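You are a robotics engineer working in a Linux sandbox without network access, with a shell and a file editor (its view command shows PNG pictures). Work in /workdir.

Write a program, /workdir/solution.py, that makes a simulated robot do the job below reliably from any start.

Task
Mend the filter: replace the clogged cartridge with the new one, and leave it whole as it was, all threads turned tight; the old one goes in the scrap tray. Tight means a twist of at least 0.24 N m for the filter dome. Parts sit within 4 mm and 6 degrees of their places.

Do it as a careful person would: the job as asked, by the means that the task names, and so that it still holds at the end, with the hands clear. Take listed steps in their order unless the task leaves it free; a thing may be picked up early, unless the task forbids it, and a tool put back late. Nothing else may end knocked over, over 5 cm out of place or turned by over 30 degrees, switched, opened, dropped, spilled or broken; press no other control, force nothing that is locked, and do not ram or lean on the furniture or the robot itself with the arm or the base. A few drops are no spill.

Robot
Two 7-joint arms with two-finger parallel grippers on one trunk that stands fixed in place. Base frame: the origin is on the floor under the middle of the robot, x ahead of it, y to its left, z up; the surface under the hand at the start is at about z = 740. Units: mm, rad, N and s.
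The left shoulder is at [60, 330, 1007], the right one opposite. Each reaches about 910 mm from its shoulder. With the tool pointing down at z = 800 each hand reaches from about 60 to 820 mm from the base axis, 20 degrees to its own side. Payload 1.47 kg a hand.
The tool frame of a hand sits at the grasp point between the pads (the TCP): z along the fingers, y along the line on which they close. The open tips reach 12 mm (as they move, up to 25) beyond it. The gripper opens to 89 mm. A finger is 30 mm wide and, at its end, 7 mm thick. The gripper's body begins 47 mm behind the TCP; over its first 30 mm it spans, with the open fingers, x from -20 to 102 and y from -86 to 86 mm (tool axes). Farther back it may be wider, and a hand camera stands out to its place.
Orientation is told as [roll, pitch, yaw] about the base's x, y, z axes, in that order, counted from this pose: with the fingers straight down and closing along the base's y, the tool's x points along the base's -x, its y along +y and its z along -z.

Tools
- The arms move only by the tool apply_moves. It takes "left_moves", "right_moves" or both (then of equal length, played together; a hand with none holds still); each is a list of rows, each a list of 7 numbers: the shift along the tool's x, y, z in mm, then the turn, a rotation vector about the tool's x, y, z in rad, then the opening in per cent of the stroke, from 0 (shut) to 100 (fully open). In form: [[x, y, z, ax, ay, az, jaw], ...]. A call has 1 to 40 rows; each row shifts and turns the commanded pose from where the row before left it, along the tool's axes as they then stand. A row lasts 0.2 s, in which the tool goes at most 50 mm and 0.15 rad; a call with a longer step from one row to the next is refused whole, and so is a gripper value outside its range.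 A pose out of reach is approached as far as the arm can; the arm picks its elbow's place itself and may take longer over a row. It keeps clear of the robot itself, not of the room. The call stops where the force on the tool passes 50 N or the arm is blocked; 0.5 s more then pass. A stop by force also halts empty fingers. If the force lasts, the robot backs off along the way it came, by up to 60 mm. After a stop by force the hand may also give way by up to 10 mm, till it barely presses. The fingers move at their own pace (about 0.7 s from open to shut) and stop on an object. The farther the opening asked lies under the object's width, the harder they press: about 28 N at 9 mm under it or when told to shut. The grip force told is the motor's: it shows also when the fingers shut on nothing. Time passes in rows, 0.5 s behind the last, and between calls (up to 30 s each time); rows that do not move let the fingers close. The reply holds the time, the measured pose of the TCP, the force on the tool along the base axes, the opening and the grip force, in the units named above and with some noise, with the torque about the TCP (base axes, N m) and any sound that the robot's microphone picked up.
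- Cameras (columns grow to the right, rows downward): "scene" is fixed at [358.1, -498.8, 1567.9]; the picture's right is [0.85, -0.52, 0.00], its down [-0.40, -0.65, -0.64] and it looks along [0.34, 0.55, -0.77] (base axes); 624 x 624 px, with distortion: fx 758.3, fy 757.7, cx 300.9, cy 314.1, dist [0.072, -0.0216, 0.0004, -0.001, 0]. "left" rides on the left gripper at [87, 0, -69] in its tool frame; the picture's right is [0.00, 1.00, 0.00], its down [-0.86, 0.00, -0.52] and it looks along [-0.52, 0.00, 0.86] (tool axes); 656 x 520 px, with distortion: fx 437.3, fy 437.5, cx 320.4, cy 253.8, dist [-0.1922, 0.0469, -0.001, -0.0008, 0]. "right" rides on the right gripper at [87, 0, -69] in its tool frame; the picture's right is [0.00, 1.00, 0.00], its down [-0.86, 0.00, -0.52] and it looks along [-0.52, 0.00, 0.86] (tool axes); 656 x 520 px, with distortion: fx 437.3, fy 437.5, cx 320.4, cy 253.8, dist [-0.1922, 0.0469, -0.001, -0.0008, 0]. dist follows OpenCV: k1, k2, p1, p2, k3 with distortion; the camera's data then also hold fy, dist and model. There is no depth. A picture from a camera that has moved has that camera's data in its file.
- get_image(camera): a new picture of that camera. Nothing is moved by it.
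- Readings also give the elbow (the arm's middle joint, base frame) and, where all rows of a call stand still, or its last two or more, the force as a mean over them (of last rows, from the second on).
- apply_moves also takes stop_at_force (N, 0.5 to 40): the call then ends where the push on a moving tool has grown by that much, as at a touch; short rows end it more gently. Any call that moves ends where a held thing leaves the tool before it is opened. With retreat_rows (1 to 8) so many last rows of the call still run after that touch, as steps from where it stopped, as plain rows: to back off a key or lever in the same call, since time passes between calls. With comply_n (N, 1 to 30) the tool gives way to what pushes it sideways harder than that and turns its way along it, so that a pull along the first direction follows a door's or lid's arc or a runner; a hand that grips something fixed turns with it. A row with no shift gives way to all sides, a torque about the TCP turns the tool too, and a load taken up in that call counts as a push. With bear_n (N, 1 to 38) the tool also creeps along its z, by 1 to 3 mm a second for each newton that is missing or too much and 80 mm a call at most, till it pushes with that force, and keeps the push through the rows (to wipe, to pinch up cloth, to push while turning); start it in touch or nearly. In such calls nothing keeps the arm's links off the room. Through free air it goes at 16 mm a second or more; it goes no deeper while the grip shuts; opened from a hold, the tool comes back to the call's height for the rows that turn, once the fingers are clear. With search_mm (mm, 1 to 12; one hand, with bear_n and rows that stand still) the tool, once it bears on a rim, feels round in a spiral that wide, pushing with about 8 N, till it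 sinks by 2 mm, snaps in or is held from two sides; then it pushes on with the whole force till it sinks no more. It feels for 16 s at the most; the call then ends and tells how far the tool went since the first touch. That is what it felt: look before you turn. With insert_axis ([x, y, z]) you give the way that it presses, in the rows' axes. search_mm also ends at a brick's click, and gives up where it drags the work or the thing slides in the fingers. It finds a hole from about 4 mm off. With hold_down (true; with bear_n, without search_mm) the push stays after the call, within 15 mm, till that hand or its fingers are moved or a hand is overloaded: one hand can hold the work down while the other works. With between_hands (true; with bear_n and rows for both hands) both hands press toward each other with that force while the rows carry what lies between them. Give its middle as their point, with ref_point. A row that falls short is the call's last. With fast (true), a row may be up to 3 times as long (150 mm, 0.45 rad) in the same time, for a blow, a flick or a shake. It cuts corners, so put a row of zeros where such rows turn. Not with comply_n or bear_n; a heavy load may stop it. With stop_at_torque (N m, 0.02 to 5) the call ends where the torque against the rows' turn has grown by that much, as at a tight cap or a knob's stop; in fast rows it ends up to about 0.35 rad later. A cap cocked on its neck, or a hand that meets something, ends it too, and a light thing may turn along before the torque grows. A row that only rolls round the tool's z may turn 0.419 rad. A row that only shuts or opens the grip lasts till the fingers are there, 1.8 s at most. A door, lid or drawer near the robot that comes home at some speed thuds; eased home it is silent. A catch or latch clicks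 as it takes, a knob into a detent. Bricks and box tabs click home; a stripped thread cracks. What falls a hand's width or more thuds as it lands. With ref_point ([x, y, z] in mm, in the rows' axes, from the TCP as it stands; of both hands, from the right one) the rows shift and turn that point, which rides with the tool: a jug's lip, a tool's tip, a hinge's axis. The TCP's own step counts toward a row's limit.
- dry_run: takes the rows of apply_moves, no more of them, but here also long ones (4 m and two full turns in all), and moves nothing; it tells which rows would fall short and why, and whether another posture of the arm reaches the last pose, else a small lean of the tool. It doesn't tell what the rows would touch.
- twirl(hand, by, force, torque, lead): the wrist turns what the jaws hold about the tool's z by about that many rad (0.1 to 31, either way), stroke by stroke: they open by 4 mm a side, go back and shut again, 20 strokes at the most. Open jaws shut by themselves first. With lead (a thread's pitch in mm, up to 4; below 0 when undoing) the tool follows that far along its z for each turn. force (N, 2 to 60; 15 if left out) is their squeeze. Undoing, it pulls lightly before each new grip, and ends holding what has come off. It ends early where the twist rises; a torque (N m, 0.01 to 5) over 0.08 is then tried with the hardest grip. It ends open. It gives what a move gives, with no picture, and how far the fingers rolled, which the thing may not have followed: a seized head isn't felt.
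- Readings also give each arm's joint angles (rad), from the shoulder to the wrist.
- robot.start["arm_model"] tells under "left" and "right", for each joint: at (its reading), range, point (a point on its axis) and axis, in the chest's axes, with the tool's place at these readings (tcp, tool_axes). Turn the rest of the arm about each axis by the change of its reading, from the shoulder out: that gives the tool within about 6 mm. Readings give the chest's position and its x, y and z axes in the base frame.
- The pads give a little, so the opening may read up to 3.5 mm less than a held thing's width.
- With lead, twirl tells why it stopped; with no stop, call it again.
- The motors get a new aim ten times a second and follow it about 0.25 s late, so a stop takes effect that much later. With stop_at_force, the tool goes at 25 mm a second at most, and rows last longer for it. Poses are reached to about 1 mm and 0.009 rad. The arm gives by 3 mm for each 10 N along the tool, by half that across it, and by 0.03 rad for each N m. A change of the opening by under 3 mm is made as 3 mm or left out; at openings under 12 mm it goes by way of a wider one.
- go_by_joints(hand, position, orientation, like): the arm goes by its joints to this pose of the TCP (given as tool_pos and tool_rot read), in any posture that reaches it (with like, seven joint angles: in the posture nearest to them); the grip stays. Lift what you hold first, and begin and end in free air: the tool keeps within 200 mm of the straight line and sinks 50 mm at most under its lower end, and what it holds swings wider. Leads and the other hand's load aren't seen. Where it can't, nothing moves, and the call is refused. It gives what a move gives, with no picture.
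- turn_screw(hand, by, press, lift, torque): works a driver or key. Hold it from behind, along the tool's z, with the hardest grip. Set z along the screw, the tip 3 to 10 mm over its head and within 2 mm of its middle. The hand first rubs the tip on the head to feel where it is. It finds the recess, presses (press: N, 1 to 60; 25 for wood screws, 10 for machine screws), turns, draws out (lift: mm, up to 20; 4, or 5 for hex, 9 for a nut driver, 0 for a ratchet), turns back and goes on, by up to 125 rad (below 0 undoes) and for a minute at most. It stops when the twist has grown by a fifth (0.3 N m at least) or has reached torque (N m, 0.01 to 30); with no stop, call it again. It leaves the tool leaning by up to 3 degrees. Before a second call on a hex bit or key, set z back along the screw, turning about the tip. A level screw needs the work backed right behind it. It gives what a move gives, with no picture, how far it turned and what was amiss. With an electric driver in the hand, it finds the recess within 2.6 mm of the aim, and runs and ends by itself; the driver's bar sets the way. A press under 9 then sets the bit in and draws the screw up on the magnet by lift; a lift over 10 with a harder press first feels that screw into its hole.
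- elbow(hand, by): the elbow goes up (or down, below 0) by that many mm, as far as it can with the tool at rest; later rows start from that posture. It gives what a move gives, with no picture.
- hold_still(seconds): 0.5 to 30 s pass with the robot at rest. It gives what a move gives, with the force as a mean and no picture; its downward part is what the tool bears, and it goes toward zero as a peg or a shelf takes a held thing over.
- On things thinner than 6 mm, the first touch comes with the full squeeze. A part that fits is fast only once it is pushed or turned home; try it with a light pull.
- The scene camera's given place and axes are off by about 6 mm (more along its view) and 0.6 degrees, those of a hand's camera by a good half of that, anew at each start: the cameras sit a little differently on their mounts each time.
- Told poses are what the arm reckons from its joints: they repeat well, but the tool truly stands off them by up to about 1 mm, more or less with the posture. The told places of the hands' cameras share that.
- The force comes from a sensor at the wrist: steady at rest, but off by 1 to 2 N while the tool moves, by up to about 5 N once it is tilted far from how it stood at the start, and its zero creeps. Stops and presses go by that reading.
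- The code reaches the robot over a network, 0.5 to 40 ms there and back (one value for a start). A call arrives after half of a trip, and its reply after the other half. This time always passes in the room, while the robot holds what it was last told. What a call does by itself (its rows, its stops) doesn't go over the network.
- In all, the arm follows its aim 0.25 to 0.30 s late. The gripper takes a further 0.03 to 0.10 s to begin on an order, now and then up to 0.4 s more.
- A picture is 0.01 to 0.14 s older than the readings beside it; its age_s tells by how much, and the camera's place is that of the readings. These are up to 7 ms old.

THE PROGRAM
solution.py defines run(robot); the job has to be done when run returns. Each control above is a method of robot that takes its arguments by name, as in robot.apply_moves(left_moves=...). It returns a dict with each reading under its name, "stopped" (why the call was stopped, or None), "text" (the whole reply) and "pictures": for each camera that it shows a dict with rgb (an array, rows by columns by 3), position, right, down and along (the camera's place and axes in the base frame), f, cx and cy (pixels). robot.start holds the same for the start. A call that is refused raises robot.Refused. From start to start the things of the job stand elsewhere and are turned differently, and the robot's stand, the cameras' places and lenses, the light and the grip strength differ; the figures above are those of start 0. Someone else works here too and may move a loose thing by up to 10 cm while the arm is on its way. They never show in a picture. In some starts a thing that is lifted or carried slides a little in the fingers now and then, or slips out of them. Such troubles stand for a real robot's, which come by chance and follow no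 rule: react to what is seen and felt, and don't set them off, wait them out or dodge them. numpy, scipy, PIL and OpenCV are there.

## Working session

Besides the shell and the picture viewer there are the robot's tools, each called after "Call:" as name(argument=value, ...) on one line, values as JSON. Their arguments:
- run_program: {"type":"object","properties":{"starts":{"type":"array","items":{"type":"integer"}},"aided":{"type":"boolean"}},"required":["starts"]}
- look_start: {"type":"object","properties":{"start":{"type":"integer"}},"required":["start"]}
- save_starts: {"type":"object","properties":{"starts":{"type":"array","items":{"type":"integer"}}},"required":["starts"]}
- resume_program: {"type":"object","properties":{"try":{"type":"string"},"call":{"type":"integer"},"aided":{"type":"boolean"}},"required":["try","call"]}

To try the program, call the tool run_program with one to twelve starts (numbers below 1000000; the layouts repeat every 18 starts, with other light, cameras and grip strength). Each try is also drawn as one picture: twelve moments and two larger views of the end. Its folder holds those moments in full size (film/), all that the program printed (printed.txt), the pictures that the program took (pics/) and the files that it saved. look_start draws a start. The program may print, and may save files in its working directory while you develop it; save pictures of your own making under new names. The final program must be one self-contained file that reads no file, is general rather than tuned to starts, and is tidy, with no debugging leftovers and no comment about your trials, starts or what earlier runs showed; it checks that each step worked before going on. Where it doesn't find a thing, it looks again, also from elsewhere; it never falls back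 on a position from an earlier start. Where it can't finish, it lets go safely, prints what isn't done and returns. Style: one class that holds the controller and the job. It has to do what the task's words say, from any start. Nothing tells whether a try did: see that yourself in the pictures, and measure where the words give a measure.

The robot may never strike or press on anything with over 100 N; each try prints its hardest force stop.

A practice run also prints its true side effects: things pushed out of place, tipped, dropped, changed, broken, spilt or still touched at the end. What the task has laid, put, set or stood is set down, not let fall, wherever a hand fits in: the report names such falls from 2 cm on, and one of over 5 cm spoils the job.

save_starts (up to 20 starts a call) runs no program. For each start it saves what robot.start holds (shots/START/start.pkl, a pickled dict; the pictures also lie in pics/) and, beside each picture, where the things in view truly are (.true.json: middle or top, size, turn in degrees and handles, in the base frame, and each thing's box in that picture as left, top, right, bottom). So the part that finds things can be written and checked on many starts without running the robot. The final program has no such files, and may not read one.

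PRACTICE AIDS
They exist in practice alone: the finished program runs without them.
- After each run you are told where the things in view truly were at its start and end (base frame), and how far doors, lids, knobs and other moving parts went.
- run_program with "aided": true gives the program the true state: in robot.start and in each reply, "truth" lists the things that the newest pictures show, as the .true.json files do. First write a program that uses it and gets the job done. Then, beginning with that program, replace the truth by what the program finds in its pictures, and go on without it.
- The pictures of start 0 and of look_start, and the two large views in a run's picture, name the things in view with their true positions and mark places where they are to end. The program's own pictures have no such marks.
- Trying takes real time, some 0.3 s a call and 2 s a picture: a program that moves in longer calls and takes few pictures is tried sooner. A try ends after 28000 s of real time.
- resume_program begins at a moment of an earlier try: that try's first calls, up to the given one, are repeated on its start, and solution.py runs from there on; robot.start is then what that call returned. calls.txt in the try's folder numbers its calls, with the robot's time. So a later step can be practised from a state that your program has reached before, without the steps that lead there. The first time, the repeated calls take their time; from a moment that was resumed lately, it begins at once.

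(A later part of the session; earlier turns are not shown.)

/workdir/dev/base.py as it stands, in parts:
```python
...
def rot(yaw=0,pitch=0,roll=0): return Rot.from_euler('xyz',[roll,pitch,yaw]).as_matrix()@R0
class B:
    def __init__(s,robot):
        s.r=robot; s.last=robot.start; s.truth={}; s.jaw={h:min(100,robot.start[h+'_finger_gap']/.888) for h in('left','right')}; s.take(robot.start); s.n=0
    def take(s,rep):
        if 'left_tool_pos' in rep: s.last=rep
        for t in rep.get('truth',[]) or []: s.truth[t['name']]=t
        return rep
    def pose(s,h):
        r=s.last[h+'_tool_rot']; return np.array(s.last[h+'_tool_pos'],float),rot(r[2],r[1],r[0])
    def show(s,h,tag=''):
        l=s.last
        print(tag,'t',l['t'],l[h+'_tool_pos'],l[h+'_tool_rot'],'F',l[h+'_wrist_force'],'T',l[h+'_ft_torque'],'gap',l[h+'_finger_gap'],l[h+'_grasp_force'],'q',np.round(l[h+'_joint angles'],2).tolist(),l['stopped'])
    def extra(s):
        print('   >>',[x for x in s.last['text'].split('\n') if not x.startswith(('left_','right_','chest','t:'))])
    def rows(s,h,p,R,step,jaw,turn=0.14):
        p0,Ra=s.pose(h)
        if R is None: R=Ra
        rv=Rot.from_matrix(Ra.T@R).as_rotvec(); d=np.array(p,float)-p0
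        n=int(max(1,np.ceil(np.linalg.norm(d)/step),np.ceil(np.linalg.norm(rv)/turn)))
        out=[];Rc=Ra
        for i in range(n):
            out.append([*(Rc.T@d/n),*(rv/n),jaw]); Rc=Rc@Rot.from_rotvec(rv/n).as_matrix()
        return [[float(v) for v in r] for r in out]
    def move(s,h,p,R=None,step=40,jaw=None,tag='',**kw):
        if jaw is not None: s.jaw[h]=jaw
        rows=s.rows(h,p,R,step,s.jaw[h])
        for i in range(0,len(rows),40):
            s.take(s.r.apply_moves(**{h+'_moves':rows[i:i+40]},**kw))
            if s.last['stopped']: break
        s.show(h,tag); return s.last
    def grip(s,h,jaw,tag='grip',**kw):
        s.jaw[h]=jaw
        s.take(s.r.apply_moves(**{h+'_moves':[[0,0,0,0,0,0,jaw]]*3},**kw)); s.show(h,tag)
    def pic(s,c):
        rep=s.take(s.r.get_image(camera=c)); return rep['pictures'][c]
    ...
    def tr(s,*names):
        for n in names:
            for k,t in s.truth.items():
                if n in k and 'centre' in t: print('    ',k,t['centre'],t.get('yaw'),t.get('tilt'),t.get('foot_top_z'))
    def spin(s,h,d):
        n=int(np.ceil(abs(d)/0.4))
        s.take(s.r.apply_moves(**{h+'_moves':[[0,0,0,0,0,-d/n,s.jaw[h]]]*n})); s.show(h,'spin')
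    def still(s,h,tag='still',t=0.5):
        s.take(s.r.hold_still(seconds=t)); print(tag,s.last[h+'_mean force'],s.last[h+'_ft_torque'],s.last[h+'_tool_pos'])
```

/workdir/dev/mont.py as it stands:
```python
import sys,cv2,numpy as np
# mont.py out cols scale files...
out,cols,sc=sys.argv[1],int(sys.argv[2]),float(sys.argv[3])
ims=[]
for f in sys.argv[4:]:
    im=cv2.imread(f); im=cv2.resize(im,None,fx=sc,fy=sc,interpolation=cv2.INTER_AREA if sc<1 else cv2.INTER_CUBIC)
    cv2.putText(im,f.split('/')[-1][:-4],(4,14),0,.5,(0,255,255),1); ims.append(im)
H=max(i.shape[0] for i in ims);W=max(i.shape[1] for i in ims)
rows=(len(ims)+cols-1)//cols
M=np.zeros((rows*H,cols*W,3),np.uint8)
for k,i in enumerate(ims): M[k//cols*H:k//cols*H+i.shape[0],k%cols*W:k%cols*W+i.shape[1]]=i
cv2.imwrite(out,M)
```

```bash
cd /workdir; cut -c1-200 runs/004_start0/printed.txt | head -9; python3 dev/mont.py v/a.png 3 0.9 $(ls runs/004_start0/pics/*left.png | tail -6);  tail -2 runs/004_start0/calls.txt
```

```text
 t 103.6 [613.8, 82.0, 949.3] [0.002, 0.002, 0.0] F [0.0, -0.1, -0.5] T [0.02, 0.01, 0.01] gap 88.8 0.0 q [1.24, 1.0, -1.42, 1.37, 0.98, 1.56, 3.06] None
spin t 107.3 [614.2, 81.3, 949.7] [-0.002, 0.003, 0.304] F [-0.1, 0.3, -0.4] T [-0.03, -0.02, 0.0] gap 88.8 0.0 q [0.79, 0.53, -0.5, 1.43, 0.26, 1.25, -2.57] None
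 t 108.6 [614.5, 82.7, 924.9] [-0.002, 0.002, 0.305] F [-0.2, 0.0, -0.4] T [0.0, -0.03, 0.0] gap 44.6 0.2 q [0.79, 0.55, -0.48, 1.48, 0.27, 1.18, -2.58] None
 t 109.9 [615.7, 83.0, 893.2] [0.003, -0.004, 0.295] F [-0.1, -0.1, -0.5] T [0.03, -0.01, 0.0] gap 44.6 0.0 q [0.78, 0.58, -0.47, 1.53, 0.27, 1.1, -2.59] None
still [-0.09, -0.15, -0.53] [0.04, -0.02, 0.0] [615.7, 83.0, 893.5]
grip t 112.5 [615.7, 83.0, 893.5] [0.003, -0.004, 0.295] F [-0.1, -0.1, -0.5] T [0.04, -0.02, 0.0] gap 27.7 27.6 q [0.78, 0.58, -0.47, 1.53, 0.27, 1.1, -2.59] None
pull t 113.3 [615.0, 82.6, 893.3] [-0.002, 0.002, 0.303] F [0.3, -0.1, -0.5] T [0.05, 0.0, -0.01] gap 27.7 27.8 q [0.78, 0.58, -0.46, 1.52, 0.28, 1.11, -2.59] None
pull t 114.0 [614.9, 82.3, 895.5] [-0.002, 0.001, 0.295] F [-0.1, -0.1, -0.6] T [0.04, -0.04, 0.0] gap 27.7 27.8 q [0.78, 0.57, -0.46, 1.52, 0.28, 1.11, -2.59] None
pull t 114.7 [614.8, 82.1, 895.3] [0.004, -0.005, 0.304] F [0.0, -0.1, -0.5] T [0.01, -0.01, 0.0] gap 27.7 27.7 q [0.78, 0.57, -0.47, 1.52, 0.27, 1.11, -2.58] None
56 128.9 s apply_moves
57 128.9 s get_image
```

View /workdir/v/a.png

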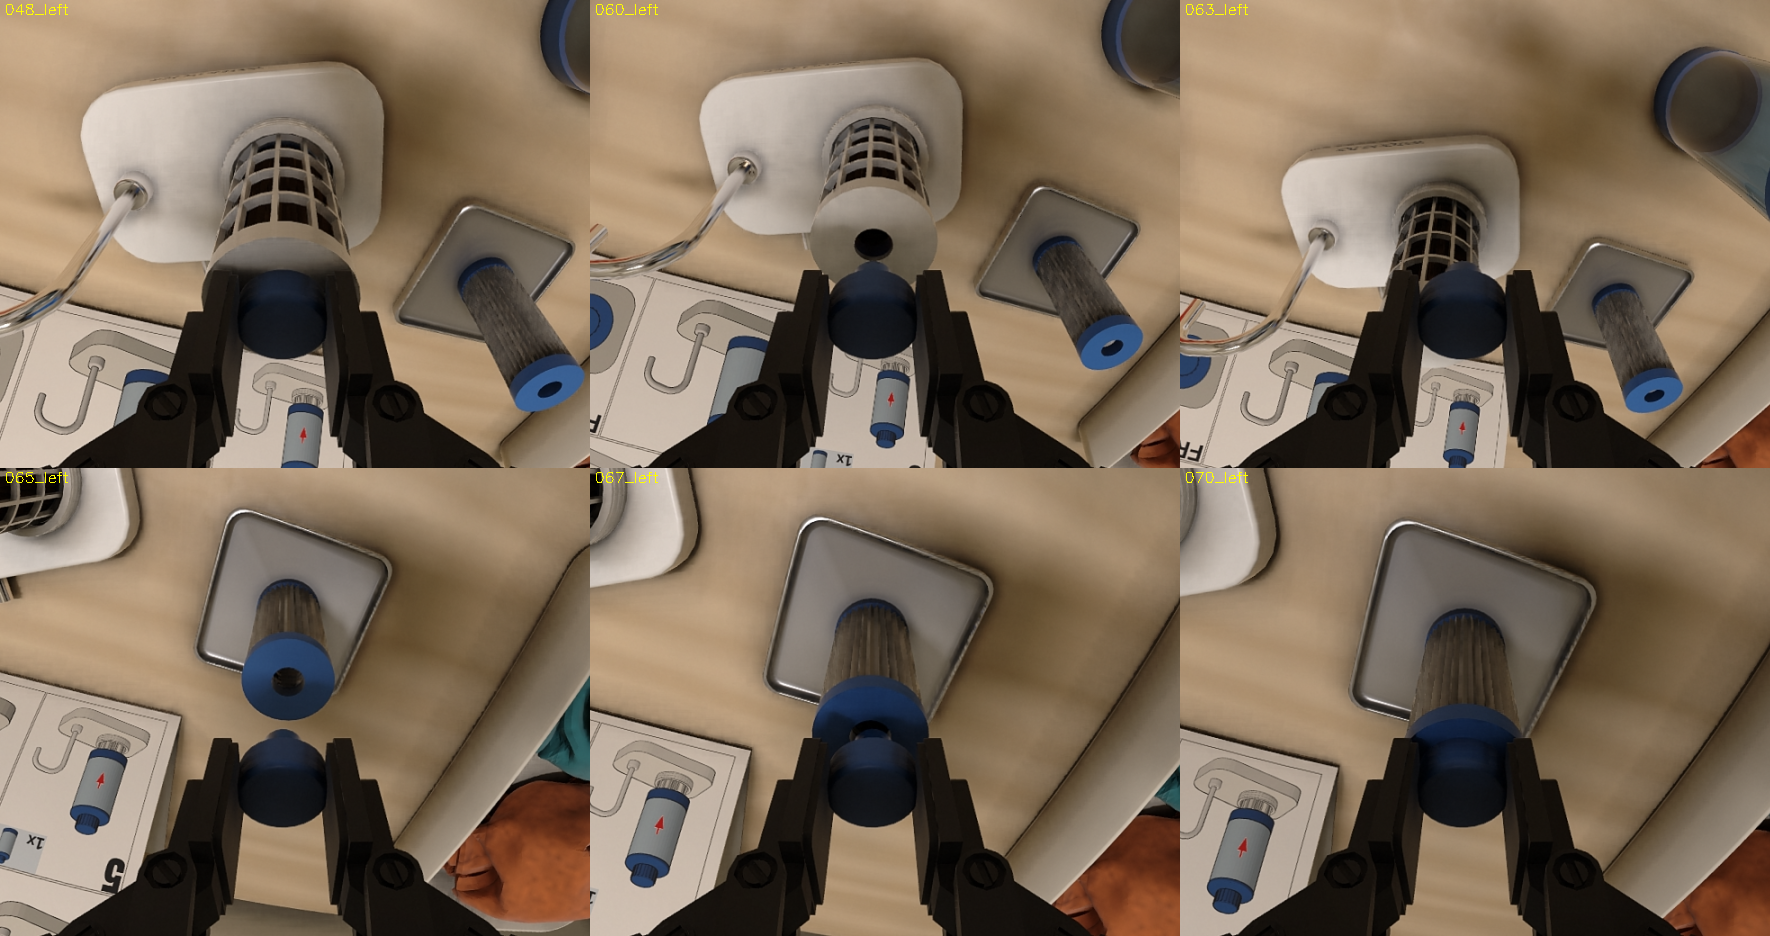

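```bash
cd /workdir; python3 - <<'EOF'
s=open('dev/base.py').read()
s=s.replace("s.take(robot.start); s.n=0","s.take(robot.start); s.n=0; s.cmd={h:s.pose(h) for h in('left','right')}")
s=s.replace("        p0,Ra=s.pose(h)\n        if R is None: R=Ra\n","        p0,Ra=s.cmd[h]\n        if R is None: R=Ra\n        s.cmd[h]=(np.array(p,float),R)\n")
s=s.replace("            if s.last['stopped']: break\n","            if s.last['stopped']: s.sync(h); break\n")
s=s.replace("*n})); s.show(h,'spin')","*n})); s.show(h,'spin'); s.cmd[h]=(s.cmd[h][0],Rot.from_rotvec([0,0,d]).as_matrix()@s.cmd[h][1])")
s=s.replace("l['stopped'])","(l['stopped'] or '')[:60])")
s+='''    def sync(s,h): s.cmd[h]=s.pose(h)
'''
open('dev/base.py','w').write(s)
EOF
cat > dev/e4.py <<'EOF'
def run(robot):
    b=B(robot); h='left'
    b.move(h,[615,82,950],rot(0),step=25)
    b.spin(h,-2*np.pi+0.3); R=rot(0.3)
    X=[615,82.5]
    b.move(h,[*X,925],R,step=25,jaw=80)
    b.move(h,[*X,862],R,step=15,jaw=80); b.pic(h)
    b.still(h)
    b.grip(h,0); b.pic(h)
    for z in [865,870,880,900,940,975]:
        b.move(h,[*X,z],R,step=6,tag='pull')
    b.pic(h); b.pic('scene'); b.tr('stopper','cage','clogged','water')
    b.move(h,[480,110,975],R,step=25); b.pic(h)
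    b.move(h,[480,110,850],R,step=25)
    b.move(h,[480,110,825],R,step=2,stop_at_force=3,tag='touch')
    b.grip(h,80)
    b.move(h,[480,110,930],R,step=25,jaw=100); b.pic(h)
    b.move(h,[*X,915],R,step=25,jaw=70); b.pic(h)
    b.move(h,[*X,862],R,step=15,jaw=70); b.still(h)
    b.grip(h,0); b.pic(h)
    for z in [864,867,870,875,880,900]:
        b.move(h,[*X,z],R,step=3,tag='pull')
    b.tr('stopper','cage','clogged','water')
    b.move(h,[500,-20,900],R,step=25); b.pic(h)
    b.move(h,[500,-20,850],R,step=25)
    b.move(h,[500,-20,825],R,step=2,stop_at_force=3,tag='touch')
    b.grip(h,80)
    b.move(h,[500,-20,930],R,step=25,jaw=100); b.pic(h)
    b.move(h,[*X,930],R,step=25); b.pic(h)
    b.move(h,[*X,830],R,step=25); b.pic(h)
    b.move(h,[X[0]+40,X[1]+12,830],R,step=25); b.pic(h)
    b.move(h,[*X,930],R,step=25);b.pic('scene'); b.tr('stopper','cage','clogged','water')
EOF
cat dev/base.py dev/e4.py > solution.py
```

```text
(no output)
```

Call:
resume_program(try="003_start0", call=29, aided=true)

```text
start 0: the program ran to its end; ended at 154 s after 50 calls; force stops 0; side effects: none; picture: runs/005_start0/film.png
truly, at the start (base frame, mm): water filter middle [640.0, 42.0, 810.0], turned -69.0 degrees; new cartridge middle [660.0, 252.0, 794.0], turned 88.0 degrees; cartridge cage middle [615.0, 82.0, 816.0], turned -69.0 degrees; sealing stopper middle [615.0, 82.0, 865.0], turned -69.0 degrees; filter dome middle [615.0, 82.0, 841.0], turned -69.0 degrees; clogged cartridge middle [615.0, 82.0, 814.0], turned -69.0 degrees; scrap top [621.0, -224.0, 744.0], turned -87.0 degrees; steel dish middle [660.0, 252.0, 745.0], turned -92.0 degrees
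truly, at the end (base frame, mm): water filter middle [640.0, 43.0, 810.0], turned -68.0 degrees; new cartridge middle [660.0, 252.0, 794.0], turned 88.0 degrees; cartridge cage middle [481.0, 109.0, 790.0], turned -68.0 degrees; sealing stopper middle [481.0, 109.0, 839.0], turned -68.0 degrees; filter dome middle [480.0, 230.0, 817.0], turned -137.0 degrees; clogged cartridge middle [501.0, -20.0, 790.0], turned -68.0 degrees; scrap top [621.0, -224.0, 744.0], turned -87.0 degrees; steel dish middle [660.0, 252.0, 745.0], turned -92.0 degrees; filter leaflet middle [869.0, -10.0, 873.0], turned -88.0 degrees; scrap tray middle [621.0, -224.0, 760.0], turned -87.0 degrees
.8] T [0.03, 0.01, -0.01] gap 41.6 28.3 q [0.77, 0.59, -0.44, 1.56, 0.28, 1.05, -2.59] 
pull t 137.1 [613.6, 82.7, 875.2] [-0.001, 0.0, 0.302] F [0.0, 0.0, -1.7] T [0.0, 0.0, -0.01] gap 41.6 27.5 q [0.77, 0.59, -0.44, 1.56, 0.28, 1.06, -2.58] 
pull t 138.1 [613.7, 82.3, 879.9] [0.0, 0.0, 0.302] F [-0.2, 0.2, -1.6] T [-0.02, -0.03, -0.01] gap 41.6 27.7 q [0.79, 0.59, -0.47, 1.55, 0.29, 1.07, -2.59] 
pull t 140.0 [613.6, 82.8, 900.5] [0.0, 0.0, 0.302] F [-0.2, -0.1, -1.5] T [0.03, -0.03, 0.0] gap 41.6 27.9 q [0.78, 0.56, -0.47, 1.52, 0.27, 1.12, -2.58] 
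     sealing stopper [481.0, 109.0, 839.0] -68.0 0 [825.0, 853.0]
     cartridge cage [481.0, 109.0, 790.0] -68.0 0 [740.0, 841.0]
     clogged cartridge [615.0, 83.0, 852.0] -68.0 0 [802.0, 902.0]
     water filter [640.0, 43.0, 810.0] -68.0 0 [740.0, 881.0]
 t 142.0 [499.6, -19.0, 900.7] [0.0, 0.0, 0.304] F [-0.1, 0.5, -1.5] T [-0.05, -0.02, -0.01] gap 41.6 28.0 q [1.06, 0.4, -0.45, 1.76, 0.2, 1.03, -2.3] 
 t 142.9 [499.3, -20.0, 851.1] [-0.001, 0.0, 0.304] F [0.0, 0.1, -1.3] T [-0.01, 0.0, 0.0] gap 41.6 28.1 q [1.03, 0.46, -0.41, 1.81, 0.23, 0.91, -2.32] 
touch t 145.3 [499.8, -19.8, 838.5] [0.0, 0.0, 0.304] F [-0.3, 0.1, -0.3] T [0.04, 0.01, 0.01] gap 41.6 28.0 q [1.02, 0.48, -0.4, 1.82, 0.24, 0.88, -2.32] stopped in row 9 (left hand): the force on the tool changed 
grip t 146.6 [499.8, -19.8, 838.5] [0.0, 0.0, 0.304] F [-0.1, 0.0, -0.4] T [0.0, -0.01, 0.0] gap 71.3 0.0 q [1.02, 0.48, -0.4, 1.82, 0.24, 0.88, -2.32] 
 t 147.9 [499.6, -19.6, 929.7] [0.0, 0.0, 0.302] F [-0.1, 0.0, -0.6] T [0.01, -0.02, 0.0] gap 88.8 0.0 q [1.02, 0.36, -0.4, 1.71, 0.16, 1.1, -2.27] 
 t 149.9 [614.3, 81.8, 929.0] [0.0, 0.0, 0.3] F [-0.5, -0.2, -0.4] T [0.03, -0.07, -0.01] gap 88.8 0.1 q [0.77, 0.54, -0.46, 1.47, 0.25, 1.19, -2.57] 
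 t 151.3 [615.1, 82.1, 830.1] [0.0, 0.0, 0.3] F [0.1, 0.1, 0.1] T [-0.02, 0.01, -0.01] gap 88.8 0.1 q [0.76, 0.65, -0.43, 1.59, 0.31, 0.96, -2.61] 
 t 152.2 [654.9, 93.4, 829.2] [0.0, 0.002, 0.299] F [-0.1, -0.2, -0.4] T [0.02, -0.02, 0.0] gap 88.8 0.2 q [0.66, 0.76, -0.4, 1.4, 0.32, 1.04, -2.64] 
 t 153.8 [613.8, 82.4, 928.8] [0.0, 0.0, 0.3] F [-0.1, 0.0, -1.0] T [0.01, -0.03, 0.0] gap 88.8 0.0 q [0.76, 0.54, -0.45, 1.48, 0.24, 1.18, -2.57] 
     sealing stopper [481.0, 109.0, 839.0] -68.0 0 [825.0, 853.0]
     cartridge cage [481.0, 109.0, 790.0] -68.0 0 [740.0, 841.0]
     clogged cartridge [501.0, -20.0, 790.0] -68.0 0 [740.0, 840.0]
     water filter [640.0, 43.0, 810.0] -68.0 0 [740.0, 881.0]
```

```bash
cd /workdir; cut -c1-150 runs/005_start0/printed.txt | sed 's/ q \[.*//' | head -36; python3 dev/mont.py v/a.png 3 0.9 $(ls runs/005_start0/pics/*left.png | tail -11 | sed -n '1p;2p;5p;6p;7p;8p;9p;10p;11p');  tail -2 runs/005_start0/calls.txt
```

```text
 t 103.6 [614.1, 81.0, 949.2] [0.003, 0.002, -0.002] F [-0.1, -0.2, -0.5] T [0.04, 0.0, 0.01] gap 88.8 0.1
spin t 107.4 [614.2, 82.0, 949.4] [0.002, 0.002, 0.302] F [-0.2, 0.1, -0.5] T [-0.01, -0.03, 0.0] gap 88.8 0.1
 t 108.3 [614.2, 81.9, 924.7] [0.002, 0.002, 0.302] F [-0.2, -0.3, -0.3] T [0.05, -0.03, -0.01] gap 71.0 0.0
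 t 109.8 [613.9, 82.2, 861.7] [0.002, 0.002, 0.303] F [0.1, -0.1, -0.5] T [0.03, 0.0, 0.0] gap 71.0 0.1
still [-0.03, -0.16, -0.48] [0.04, -0.01, 0.0] [613.8, 82.1, 861.9]
grip t 112.2 [613.8, 82.2, 862.0] [0.0, 0.002, 0.302] F [-0.1, 0.0, -0.5] T [0.02, -0.01, 0.0] gap 50.8 27.7
pull t 113.0 [614.4, 81.4, 864.8] [0.0, 0.002, 0.302] F [0.1, -0.1, -0.7] T [0.02, 0.01, 0.0] gap 50.8 27.5
pull t 113.7 [614.0, 82.0, 869.6] [0.002, 0.002, 0.302] F [0.1, 0.0, -0.8] T [0.01, 0.01, 0.0] gap 50.8 28.4
pull t 114.7 [614.0, 82.1, 879.7] [0.0, 0.0, 0.302] F [0.0, 0.0, -1.0] T [0.01, -0.01, 0.0] gap 50.8 28.0
pull t 116.0 [614.3, 81.8, 899.7] [0.0, 0.0, 0.302] F [-0.1, 0.1, -1.1] T [-0.01, -0.02, -0.01] gap 50.8 27.8
pull t 117.9 [614.7, 81.8, 939.1] [0.002, 0.002, 0.302] F [0.0, -0.1, -1.3] T [0.01, -0.01, 0.0] gap 50.8 27.7
pull t 119.7 [614.1, 81.9, 974.0] [0.002, 0.002, 0.302] F [0.1, 0.1, -1.1] T [0.0, 0.01, -0.01] gap 50.8 27.9
     sealing stopper [616.0, 82.0, 977.0] -68.0 0 [963.0, 991.0]
     cartridge cage [616.0, 82.0, 928.0] -68.0 0 [878.0, 979.0]
     clogged cartridge [615.0, 82.0, 814.0] -68.0 0 [764.0, 864.0]
     water filter [640.0, 43.0, 810.0] -68.0 0 [740.0, 881.0]
 t 121.6 [478.7, 108.5, 974.4] [0.0, 0.002, 0.302] F [0.2, 0.2, -1.0] T [-0.01, 0.02, -0.01] gap 50.8 27.6
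 t 123.2 [479.1, 108.2, 848.9] [0.0, 0.002, 0.302] F [0.1, 0.1, -0.9] T [-0.01, 0.02, 0.0] gap 50.8 27.6
touch t 125.6 [479.7, 108.7, 835.7] [0.0, 0.002, 0.303] F [0.2, -0.1, -0.5] T [0.02, 0.0, 0.0] gap 50.8 28.3
grip t 127.0 [479.3, 107.9, 836.0] [0.0, 0.0, 0.303] F [0.0, 0.0, -0.4] T [0.0, 0.0, 0.0] gap 71.0 0.0
 t 128.3 [479.1, 110.2, 929.8] [0.0, 0.0, 0.303] F [-0.1, 0.3, -0.5] T [-0.03, -0.02, 0.0] gap 88.8 0.1
 t 130.1 [614.0, 82.7, 915.4] [0.0, 0.002, 0.302] F [-0.6, 0.2, -0.4] T [-0.03, -0.1, 0.0] gap 62.0 0.1
 t 131.4 [614.5, 82.3, 862.9] [0.0, 0.0, 0.303] F [0.1, 0.3, -0.6] T [-0.04, 0.01, -0.01] gap 62.0 0.0
still [-0.11, 0.18, -0.74] [-0.02, -0.01, 0.0] [614.2, 82.7, 862.4]
grip t 134.0 [614.2, 82.5, 862.5] [0.0, 0.0, 0.302] F [-0.1, 0.1, -0.6] T [0.02, -0.02, -0.01] gap 41.6 28.4
pull t 134.7 [614.2, 82.7, 863.9] [0.0, 0.0, 0.302] F [0.1, 0.1, -1.9] T [-0.01, 0.01, 0.0] gap 41.6 27.4
pull t 135.5 [614.1, 82.5, 867.2] [0.0, 0.0, 0.302] F [0.1, 0.1, -1.8] T [-0.01, 0.01, -0.01] gap 41.6 27.9
pull t 136.2 [613.9, 82.6, 870.6] [0.0, 0.0, 0.302] F [0.1, -0.2, -1.8] T [0.03, 0.01, -0.01] gap 41.6 28.3
pull t 137.1 [613.6, 82.7, 875.2] [-0.001, 0.0, 0.302] F [0.0, 0.0, -1.7] T [0.0, 0.0, -0.01] gap 41.6 27.5
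pull t 138.1 [613.7, 82.3, 879.9] [0.0, 0.0, 0.302] F [-0.2, 0.2, -1.6] T [-0.02, -0.03, -0.01] gap 41.6 27.7
pull t 140.0 [613.6, 82.8, 900.5] [0.0, 0.0, 0.302] F [-0.2, -0.1, -1.5] T [0.03, -0.03, 0.0] gap 41.6 27.9
     sealing stopper [481.0, 109.0, 839.0] -68.0 0 [825.0, 853.0]
     cartridge cage [481.0, 109.0, 790.0] -68.0 0 [740.0, 841.0]
     clogged cartridge [615.0, 83.0, 852.0] -68.0 0 [802.0, 902.0]
     water filter [640.0, 43.0, 810.0] -68.0 0 [740.0, 881.0]
 t 142.0 [499.6, -19.0, 900.7] [0.0, 0.0, 0.304] F [-0.1, 0.5, -1.5] T [-0.05, -0.02, -0.01] gap 41.6 28.0
78 153.8 s apply_moves
79 153.8 s get_image
```

View /workdir/v/a.png

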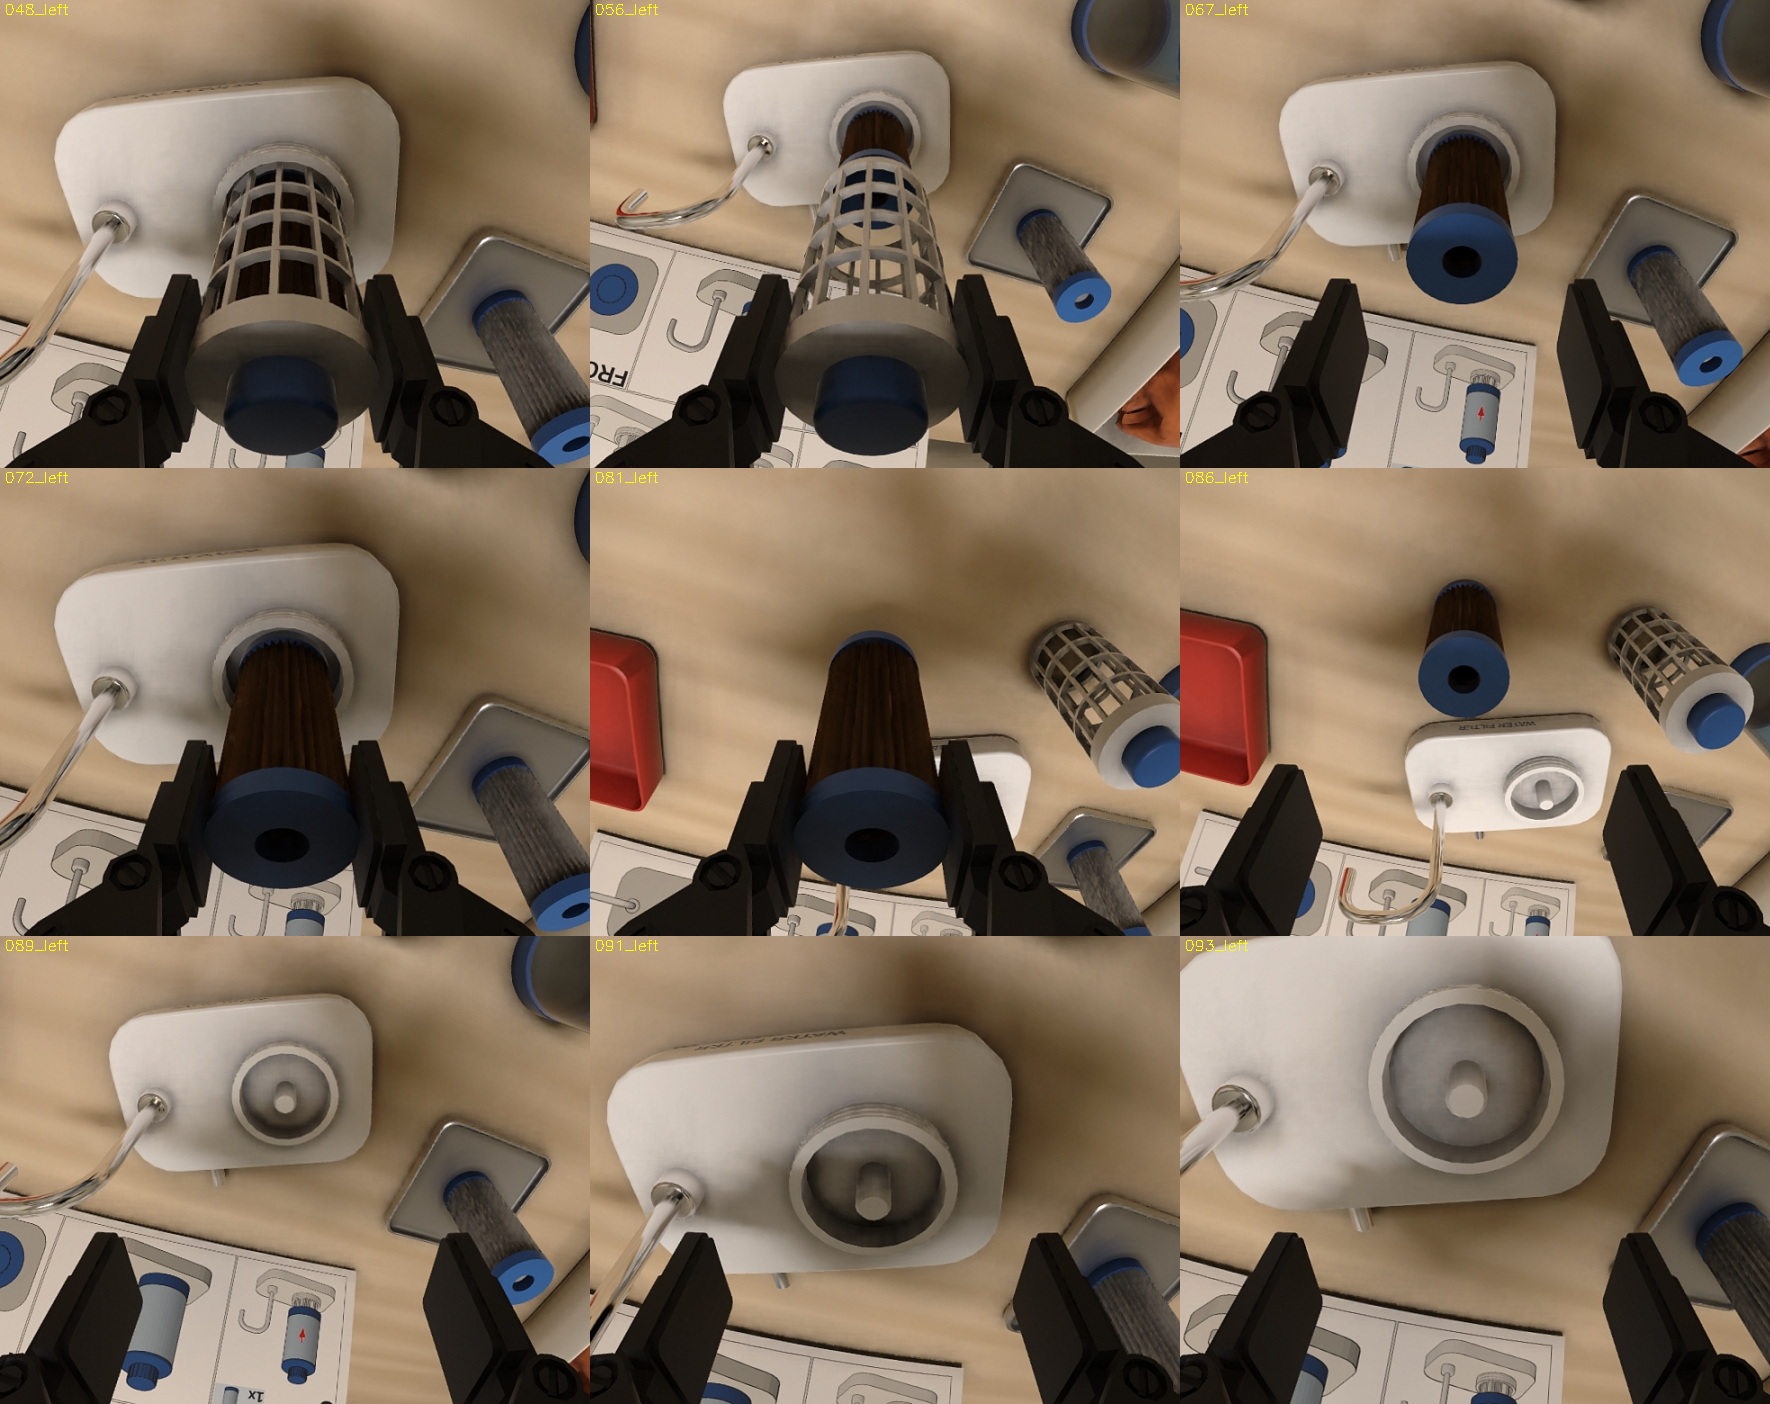

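```bash
cd /workdir; cat > dev/e5.py <<'EOF'
def run(robot):
    b=B(robot); h='left'; R=rot(0.3)
    def go(p,**k):
        b.move(h,p,R,**k); b.sync(h); b.cmd[h]=(b.cmd[h][0],R); b.move(h,p,R,**k)
    X=[614.8,82.7]
    b.move(h,[660,252,900],R,step=25,jaw=70); b.pic(h)
    go([659.5,252,842],step=15,jaw=70)
    b.grip(h,0)
    b.move(h,[659.5,252,905],R,step=15)
    b.move(h,[*X,905],R,step=25); b.pic(h); b.tr('new','water')
    b.move(h,[*X,855],R,step=2,stop_at_force=3,tag='insert'); b.extra(); b.pic(h); b.tr('new','water')
    b.grip(h,70)
    b.move(h,[*X,930],R,step=25,jaw=80); b.pic(h)
    b.move(h,[480,109,930],R,step=25,jaw=80)
    b.move(h,[480,109,836],R,step=25,jaw=80)
    b.grip(h,0)
    b.move(h,[480,109,975],R,step=25)
    b.move(h,[*X,975],R,step=25); b.pic(h); b.tr('new','water','cage','stopper')
    b.move(h,[*X,855],R,step=4,stop_at_force=3,tag='insert'); b.pic(h); b.tr('new','water','cage','stopper')
    b.grip(h,80)
    b.move(h,[*X,960],R,step=25,jaw=80); b.pic(h)
    b.move(h,[480,230,960],R,step=25,jaw=70)
    b.move(h,[480,230,897],R,step=25,jaw=70)
    b.grip(h,0)
    b.move(h,[480,230,1050],R,step=25)
    b.move(h,[*X,1050],R,step=25); b.pic(h); b.tr('new','water','cage','stopper','dome')
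    b.move(h,[*X,915],R,step=4,stop_at_force=3,tag='insert'); b.pic(h); b.tr('new','water','cage','stopper','dome')
EOF
cat dev/base.py dev/e5.py > solution.py
```

```text
(no output)
```

Call:
resume_program(try="005_start0", call=79, aided=true)

```text
start 0: the program ran to its end; ended at 199 s after 32 calls; force stops 0; side effects: wf dome is still touched; picture: runs/006_start0/film.png
truly, at the start (base frame, mm): water filter middle [640.0, 42.0, 810.0], turned -69.0 degrees; new cartridge middle [660.0, 252.0, 794.0], turned 88.0 degrees; cartridge cage middle [615.0, 82.0, 816.0], turned -69.0 degrees; sealing stopper middle [615.0, 82.0, 865.0], turned -69.0 degrees; filter dome middle [615.0, 82.0, 841.0], turned -69.0 degrees; clogged cartridge middle [615.0, 82.0, 814.0], turned -69.0 degrees; scrap top [621.0, -224.0, 744.0], turned -87.0 degrees; steel dish middle [660.0, 252.0, 745.0], turned -92.0 degrees
truly, at the end (base frame, mm): water filter middle [640.0, 43.0, 810.0], turned -68.0 degrees; new cartridge middle [615.0, 82.0, 814.0], turned 88.0 degrees; cartridge cage middle [614.0, 81.0, 816.0], turned -66.0 degrees; sealing stopper middle [615.0, 81.0, 865.0], turned -65.0 degrees; filter dome middle [615.0, 82.0, 851.0], turned -137.0 degrees; clogged cartridge middle [501.0, -20.0, 790.0], turned -68.0 degrees; scrap top [621.0, -224.0, 744.0], turned -87.0 degrees; steel dish middle [660.0, 252.0, 745.0], turned -92.0 degrees; filter leaflet middle [869.0, -10.0, 873.0], turned -88.0 degrees; scrap tray middle [621.0, -224.0, 760.0], turned -87.0 degrees
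.0 0 [880.0, 981.0]
     sealing stopper [617.0, 83.0, 979.0] -68.0 0 [965.0, 993.0]
insert t 181.1 [614.9, 83.0, 959.8] [0.0, -0.002, 0.3] F [0.0, 0.0, -0.9] T [0.0, 0.0, 0.0] gap 50.8 27.7 q [0.76, 0.52, -0.46, 1.41, 0.23, 1.26, -2.56] stopped in row 6 (left hand): the force on the tool changed 
     new cartridge [615.0, 82.0, 814.0] 88.0 0 [764.0, 864.0]
     water filter [640.0, 43.0, 810.0] -68.0 0 [740.0, 881.0]
     cartridge cage [616.0, 83.0, 914.0] -68.0 0 [863.0, 964.0]
     sealing stopper [617.0, 83.0, 962.0] -68.0 0 [948.0, 976.0]
grip t 182.4 [614.9, 83.0, 959.9] [0.0, -0.002, 0.3] F [0.1, 0.2, -0.3] T [-0.02, 0.01, 0.0] gap 71.0 0.1 q [0.76, 0.52, -0.46, 1.41, 0.23, 1.26, -2.56] 
 t 183.2 [615.0, 83.6, 961.0] [-0.005, 0.005, 0.301] F [0.1, 0.0, -0.5] T [0.01, 0.02, 0.0] gap 71.0 0.0 q [0.75, 0.52, -0.46, 1.41, 0.24, 1.27, -2.56] 
 t 185.3 [479.4, 230.4, 960.6] [-0.007, 0.005, 0.3] F [0.0, 0.1, -0.7] T [-0.01, 0.01, -0.01] gap 62.0 0.0 q [0.77, -0.14, -0.52, 2.19, -0.07, 1.07, -2.56] 
 t 186.5 [479.4, 230.8, 897.8] [-0.005, 0.007, 0.302] F [0.2, -0.1, -0.3] T [0.02, 0.02, 0.0] gap 62.0 0.1 q [0.76, -0.04, -0.52, 2.29, -0.02, 0.89, -2.6] 
grip t 188.0 [479.5, 230.8, 897.7] [-0.005, 0.007, 0.302] F [0.1, -0.3, -0.4] T [0.05, 0.04, 0.0] gap 37.6 27.8 q [0.76, -0.04, -0.52, 2.29, -0.02, 0.89, -2.6] 
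 t 190.0 [479.7, 231.4, 1050.7] [-0.005, 0.007, 0.302] F [0.0, -0.1, -2.0] T [0.02, 0.0, -0.01] gap 37.6 27.8 q [0.82, -0.19, -0.54, 1.97, -0.09, 1.34, -2.53] 
 t 192.1 [615.4, 83.3, 1050.8] [-0.005, 0.007, 0.3] F [0.0, -0.1, -1.6] T [0.01, 0.01, 0.0] gap 37.6 27.9 q [0.71, 0.53, -0.46, 1.12, 0.24, 1.54, -2.54] 
     new cartridge [615.0, 82.0, 814.0] 88.0 0 [764.0, 864.0]
     water filter [640.0, 43.0, 810.0] -68.0 0 [740.0, 881.0]
     cartridge cage [614.0, 81.0, 816.0] -67.0 0 [766.0, 867.0]
     sealing stopper [615.0, 79.0, 870.0] -64.0 18 [852.0, 889.0]
     filter dome [616.0, 83.0, 970.0] -137.0 0 [893.0, 1046.0]
insert t 198.9 [615.0, 82.7, 932.3] [-0.002, 0.007, 0.3] F [0.6, -0.5, -1.9] T [0.07, -0.01, -0.01] gap 37.6 28.0 q [0.76, 0.54, -0.46, 1.46, 0.25, 1.2, -2.57] stopped in row 31 (left hand): the force on the tool changed
     new cartridge [615.0, 82.0, 814.0] 88.0 0 [764.0, 864.0]
     water filter [640.0, 43.0, 810.0] -68.0 0 [740.0, 881.0]
     cartridge cage [614.0, 81.0, 816.0] -66.0 0 [766.0, 867.0]
     sealing stopper [615.0, 81.0, 865.0] -65.0 0 [851.0, 879.0]
     filter dome [615.0, 82.0, 851.0] -137.0 0 [774.0, 927.0]
```

```bash
cd /workdir; cut -c1-150 runs/006_start0/printed.txt | sed 's/ q \[.*//' | head -24;  tail -2 runs/006_start0/calls.txt
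```

```text
 t 155.9 [661.5, 251.4, 900.4] [-0.002, 0.0, 0.298] F [0.1, -0.1, -0.4] T [0.02, 0.01, 0.0] gap 62.0 0.1
 t 157.3 [660.4, 251.8, 842.7] [0.0, -0.002, 0.3] F [0.1, 0.1, -0.4] T [-0.01, 0.01, 0.0] gap 62.0 0.1
 t 158.1 [659.4, 252.2, 841.3] [0.0, 0.0, 0.3] F [-0.3, 0.0, -0.7] T [0.01, -0.03, 0.0] gap 62.0 0.0
grip t 159.6 [659.8, 252.0, 841.5] [0.0, -0.002, 0.3] F [-0.3, 0.0, -0.4] T [0.04, -0.01, 0.0] gap 39.9 28.4
 t 161.1 [659.5, 252.0, 905.4] [0.0, -0.002, 0.3] F [0.0, -0.1, -1.5] T [0.02, 0.01, 0.0] gap 39.9 27.4
 t 163.3 [614.8, 83.4, 905.6] [0.0, -0.002, 0.302] F [-0.1, 0.4, -1.4] T [-0.04, -0.03, 0.0] gap 39.9 28.3
     new cartridge [615.0, 83.0, 858.0] 88.0 0 [808.0, 908.0]
     water filter [640.0, 43.0, 810.0] -68.0 0 [740.0, 881.0]
insert t 168.6 [614.9, 82.2, 861.3] [0.0, -0.002, 0.3] F [0.0, 0.0, -0.6] T [-0.01, -0.06, 0.0] gap 39.9 28.1
   >> ["left joints allow a turn about the tool's z of: [0.524, -6.109]", "stopped in row 24 (left hand): the force on the tool changed by as much as 
     new cartridge [615.0, 82.0, 814.0] 88.0 0 [764.0, 864.0]
     water filter [640.0, 43.0, 810.0] -68.0 0 [740.0, 881.0]
grip t 170.0 [614.9, 82.2, 861.3] [0.0, -0.002, 0.3] F [-0.1, 0.1, -0.5] T [0.0, -0.01, 0.0] gap 62.4 0.0
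 t 171.1 [614.6, 83.8, 930.2] [0.0, -0.002, 0.3] F [-0.1, 0.2, -0.4] T [-0.03, 0.0, 0.0] gap 71.3 0.0
 t 173.0 [479.6, 109.4, 930.5] [-0.002, -0.002, 0.3] F [0.2, 0.3, -0.3] T [-0.04, 0.03, -0.01] gap 71.6 0.2
 t 174.4 [478.9, 109.6, 836.4] [0.0, -0.002, 0.3] F [0.1, 0.0, -0.1] T [0.01, 0.02, -0.01] gap 71.6 0.0
grip t 175.9 [479.3, 109.4, 836.2] [-0.002, -0.002, 0.3] F [0.1, -0.1, -0.5] T [0.0, 0.0, 0.0] gap 50.8 27.4
 t 177.6 [479.1, 110.0, 976.1] [0.0, -0.002, 0.3] F [-0.2, 0.0, -0.5] T [-0.01, -0.03, -0.01] gap 50.8 28.1
 t 179.4 [615.0, 83.2, 976.0] [-0.002, 0.0, 0.3] F [-0.3, -0.2, -0.7] T [0.03, -0.05, -0.01] gap 50.8 28.0
     new cartridge [615.0, 82.0, 814.0] 88.0 0 [764.0, 864.0]
     water filter [640.0, 43.0, 810.0] -68.0 0 [740.0, 881.0]
     cartridge cage [617.0, 83.0, 930.0] -68.0 0 [880.0, 981.0]
     sealing stopper [617.0, 83.0, 979.0] -68.0 0 [965.0, 993.0]
insert t 181.1 [614.9, 83.0, 959.8] [0.0, -0.002, 0.3] F [0.0, 0.0, -0.9] T [0.0, 0.0, 0.0] gap 50.8 27.7
110 198.9 s apply_moves
111 198.9 s get_image
```

```bash
cd /workdir; cat > dev/e6.py <<'EOF'
def run(robot):
    b=B(robot); h='left'
    b.grip(h,65); b.pic(h); b.tr('water','dome')
    b.move(h,[614.8,82.5,932],rot(0.3))
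    for k in range(3):
        b.take(robot.twirl(hand=h,by=20,force=20,torque=0.3,lead=4)); b.show(h,'twirl'); b.extra()
        b.pic('scene'); b.tr('water','dome')
        if b.last['stopped'] or b.truth['filter dome']['foot_top_z'][0]<765: break
    b.sync(h)
    b.grip(h,0)
    p,R=b.cmd[h]
    d=1
    for k in range(16):
        b.take(robot.apply_moves(left_moves=[[0,0,0,0,0,0.02,0]]+[[0,0,0,0,0,0,0]]*2)); 
        print(k,b.last['left_tool_rot'],b.last['left_ft_torque'],b.last['left_wrist_force'],b.last['stopped'],[x for x in b.last['text'].split('\n') if not x.startswith(('left','right_','chest','t:'))])
        if k%4==3: b.pic('scene'); b.tr('water','dome')
EOF
cat dev/base.py dev/e6.py > solution.py
```

```text
(no output)
```

Call:
resume_program(try="006_start0", call=111, aided=true)

```text
start 0: the program ran to its end; ended at 289 s after 26 calls; force stops 0; side effects: wf dome is still touched; picture: runs/007_start0/film.png
truly, at the start (base frame, mm): water filter middle [640.0, 42.0, 810.0], turned -69.0 degrees; new cartridge middle [660.0, 252.0, 794.0], turned 88.0 degrees; cartridge cage middle [615.0, 82.0, 816.0], turned -69.0 degrees; sealing stopper middle [615.0, 82.0, 865.0], turned -69.0 degrees; filter dome middle [615.0, 82.0, 841.0], turned -69.0 degrees; clogged cartridge middle [615.0, 82.0, 814.0], turned -69.0 degrees; scrap top [621.0, -224.0, 744.0], turned -87.0 degrees; steel dish middle [660.0, 252.0, 745.0], turned -92.0 degrees
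truly, at the end (base frame, mm): water filter middle [637.0, 40.0, 810.0], turned -74.0 degrees; new cartridge middle [615.0, 81.0, 814.0], turned 83.0 degrees; cartridge cage middle [614.0, 80.0, 816.0], turned -71.0 degrees; filter dome middle [615.0, 82.0, 841.0], turned 36.0 degrees; clogged cartridge middle [501.0, -20.0, 790.0], turned -68.0 degrees; scrap top [621.0, -224.0, 744.0], turned -87.0 degrees; steel dish middle [660.0, 252.0, 745.0], turned -92.0 degrees; filter leaflet middle [869.0, -10.0, 873.0], turned -88.0 degrees; scrap tray middle [621.0, -224.0, 760.0], turned -87.0 degrees
1.2, -2.57] 
     water filter [640.0, 43.0, 810.0] -68.0 0 [740.0, 881.0]
     filter dome [615.0, 82.0, 851.0] -137.0 0 [774.0, 927.0]
 t 201.1 [614.1, 82.9, 932.0] [0.003, 0.0, 0.3] F [-0.1, -0.3, -0.3] T [0.06, -0.01, -0.02] gap 57.8 0.0 q [0.77, 0.54, -0.46, 1.47, 0.24, 1.2, -2.57] 
twirl t 269.5 [616.0, 82.7, 922.4] [0.001, -0.005, 1.387] F [0.2, -0.2, -0.3] T [0.04, 0.03, 0.0] gap 56.1 0.0 q [0.31, 0.51, 0.15, 1.48, -0.08, 1.16, -1.29] the twist at the wrist rose to the torque asked for
   >> ['fingers rolled: 15.01', 'strokes: 7', 'stopped: the twist at the wrist rose to the torque asked for']
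     water filter [637.0, 40.0, 810.0] -73.0 0 [740.0, 881.0]
     filter dome [615.0, 82.0, 841.0] 47.0 0 [765.0, 918.0]
grip t 271.1 [616.0, 82.7, 922.5] [0.001, -0.005, 1.386] F [0.3, -0.3, -0.2] T [0.04, 0.02, 0.0] gap 37.6 27.7 q [0.31, 0.51, 0.15, 1.48, -0.08, 1.16, -1.29] 
0 [0.002, -0.005, 1.38] [0.05, 0.03, 0.37] [0.1, -0.7, -0.4] None []
1 [0.002, -0.006, 1.358] [0.03, 0.03, 0.4] [0.1, -0.5, -0.4] None []
2 [0.002, -0.005, 1.341] [0.04, 0.03, 0.38] [0.2, -0.5, -0.5] None []
3 [0.002, -0.007, 1.316] [0.05, 0.03, 0.4] [0.2, -0.6, -0.3] None []
     water filter [637.0, 40.0, 810.0] -73.0 0 [740.0, 881.0]
     filter dome [615.0, 82.0, 841.0] 43.0 0 [764.0, 917.0]
4 [0.002, -0.007, 1.302] [0.05, 0.02, 0.43] [0.1, -0.6, -0.2] None []
5 [0.002, -0.007, 1.278] [0.05, 0.01, 0.41] [0.1, -0.5, -0.6] None []
6 [0.002, -0.007, 1.256] [0.06, 0.02, 0.43] [0.1, -0.7, -0.8] None []
7 [0.002, -0.007, 1.239] [0.06, 0.02, 0.43] [0.1, -0.6, -0.7] None []
     water filter [637.0, 40.0, 810.0] -73.0 0 [740.0, 881.0]
     filter dome [615.0, 82.0, 841.0] 39.0 0 [764.0, 917.0]
8 [0.002, -0.007, 1.22] [0.08, 0.01, 0.43] [0.0, -0.7, -0.5] None []
9 [0.002, -0.007, 1.206] [0.07, -0.02, 0.51] [-0.2, -0.9, -0.4] None []
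10 [0.002, -0.007, 1.178] [0.03, 0.02, 0.41] [0.2, -0.4, -0.5] None []
11 [0.002, -0.007, 1.159] [0.04, 0.01, 0.5] [0.2, -0.1, -0.4] None []
     water filter [637.0, 40.0, 810.0] -73.0 0 [740.0, 881.0]
     filter dome [615.0, 82.0, 841.0] 37.0 0 [764.0, 917.0]
12 [0.002, -0.007, 1.139] [0.06, -0.01, 0.53] [0.1, -0.4, -0.4] None []
13 [0.002, -0.007, 1.122] [0.07, 0.0, 0.56] [0.2, -0.4, -0.3] None []
14 [0.002, -0.008, 1.107] [0.08, 0.01, 0.57] [1.5, 0.6, -0.4] None []
15 [0.002, -0.009, 1.087] [0.07, 0.01, 0.54] [0.5, -1.0, -0.3] None []
     water filter [637.0, 40.0, 810.0] -74.0 0 [740.0, 881.0]
     filter dome [615.0, 82.0, 841.0] 36.0 0 [764.0, 917.0]
```

```bash
cd /workdir; cut -c1-250 runs/007_start0/printed.txt | head -12
```

```text
grip t 200.3 [614.1, 83.0, 932.1] [-0.002, 0.007, 0.3] F [0.1, -0.1, -0.5] T [0.01, 0.01, 0.0] gap 57.8 0.0 q [0.76, 0.54, -0.46, 1.47, 0.25, 1.2, -2.57] 
     water filter [640.0, 43.0, 810.0] -68.0 0 [740.0, 881.0]
     filter dome [615.0, 82.0, 851.0] -137.0 0 [774.0, 927.0]
 t 201.1 [614.1, 82.9, 932.0] [0.003, 0.0, 0.3] F [-0.1, -0.3, -0.3] T [0.06, -0.01, -0.02] gap 57.8 0.0 q [0.77, 0.54, -0.46, 1.47, 0.24, 1.2, -2.57] 
twirl t 269.5 [616.0, 82.7, 922.4] [0.001, -0.005, 1.387] F [0.2, -0.2, -0.3] T [0.04, 0.03, 0.0] gap 56.1 0.0 q [0.31, 0.51, 0.15, 1.48, -0.08, 1.16, -1.29] the twist at the wrist rose to the torque asked for
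   >> ['fingers rolled: 15.01', 'strokes: 7', 'stopped: the twist at the wrist rose to the torque asked for']
     water filter [637.0, 40.0, 810.0] -73.0 0 [740.0, 881.0]
     filter dome [615.0, 82.0, 841.0] 47.0 0 [765.0, 918.0]
grip t 271.1 [616.0, 82.7, 922.5] [0.001, -0.005, 1.386] F [0.3, -0.3, -0.2] T [0.04, 0.02, 0.0] gap 37.6 27.7 q [0.31, 0.51, 0.15, 1.48, -0.08, 1.16, -1.29] 
0 [0.002, -0.005, 1.38] [0.05, 0.03, 0.37] [0.1, -0.7, -0.4] None []
1 [0.002, -0.006, 1.358] [0.03, 0.03, 0.4] [0.1, -0.5, -0.4] None []
2 [0.002, -0.005, 1.341] [0.04, 0.03, 0.38] [0.2, -0.5, -0.5] None []
```

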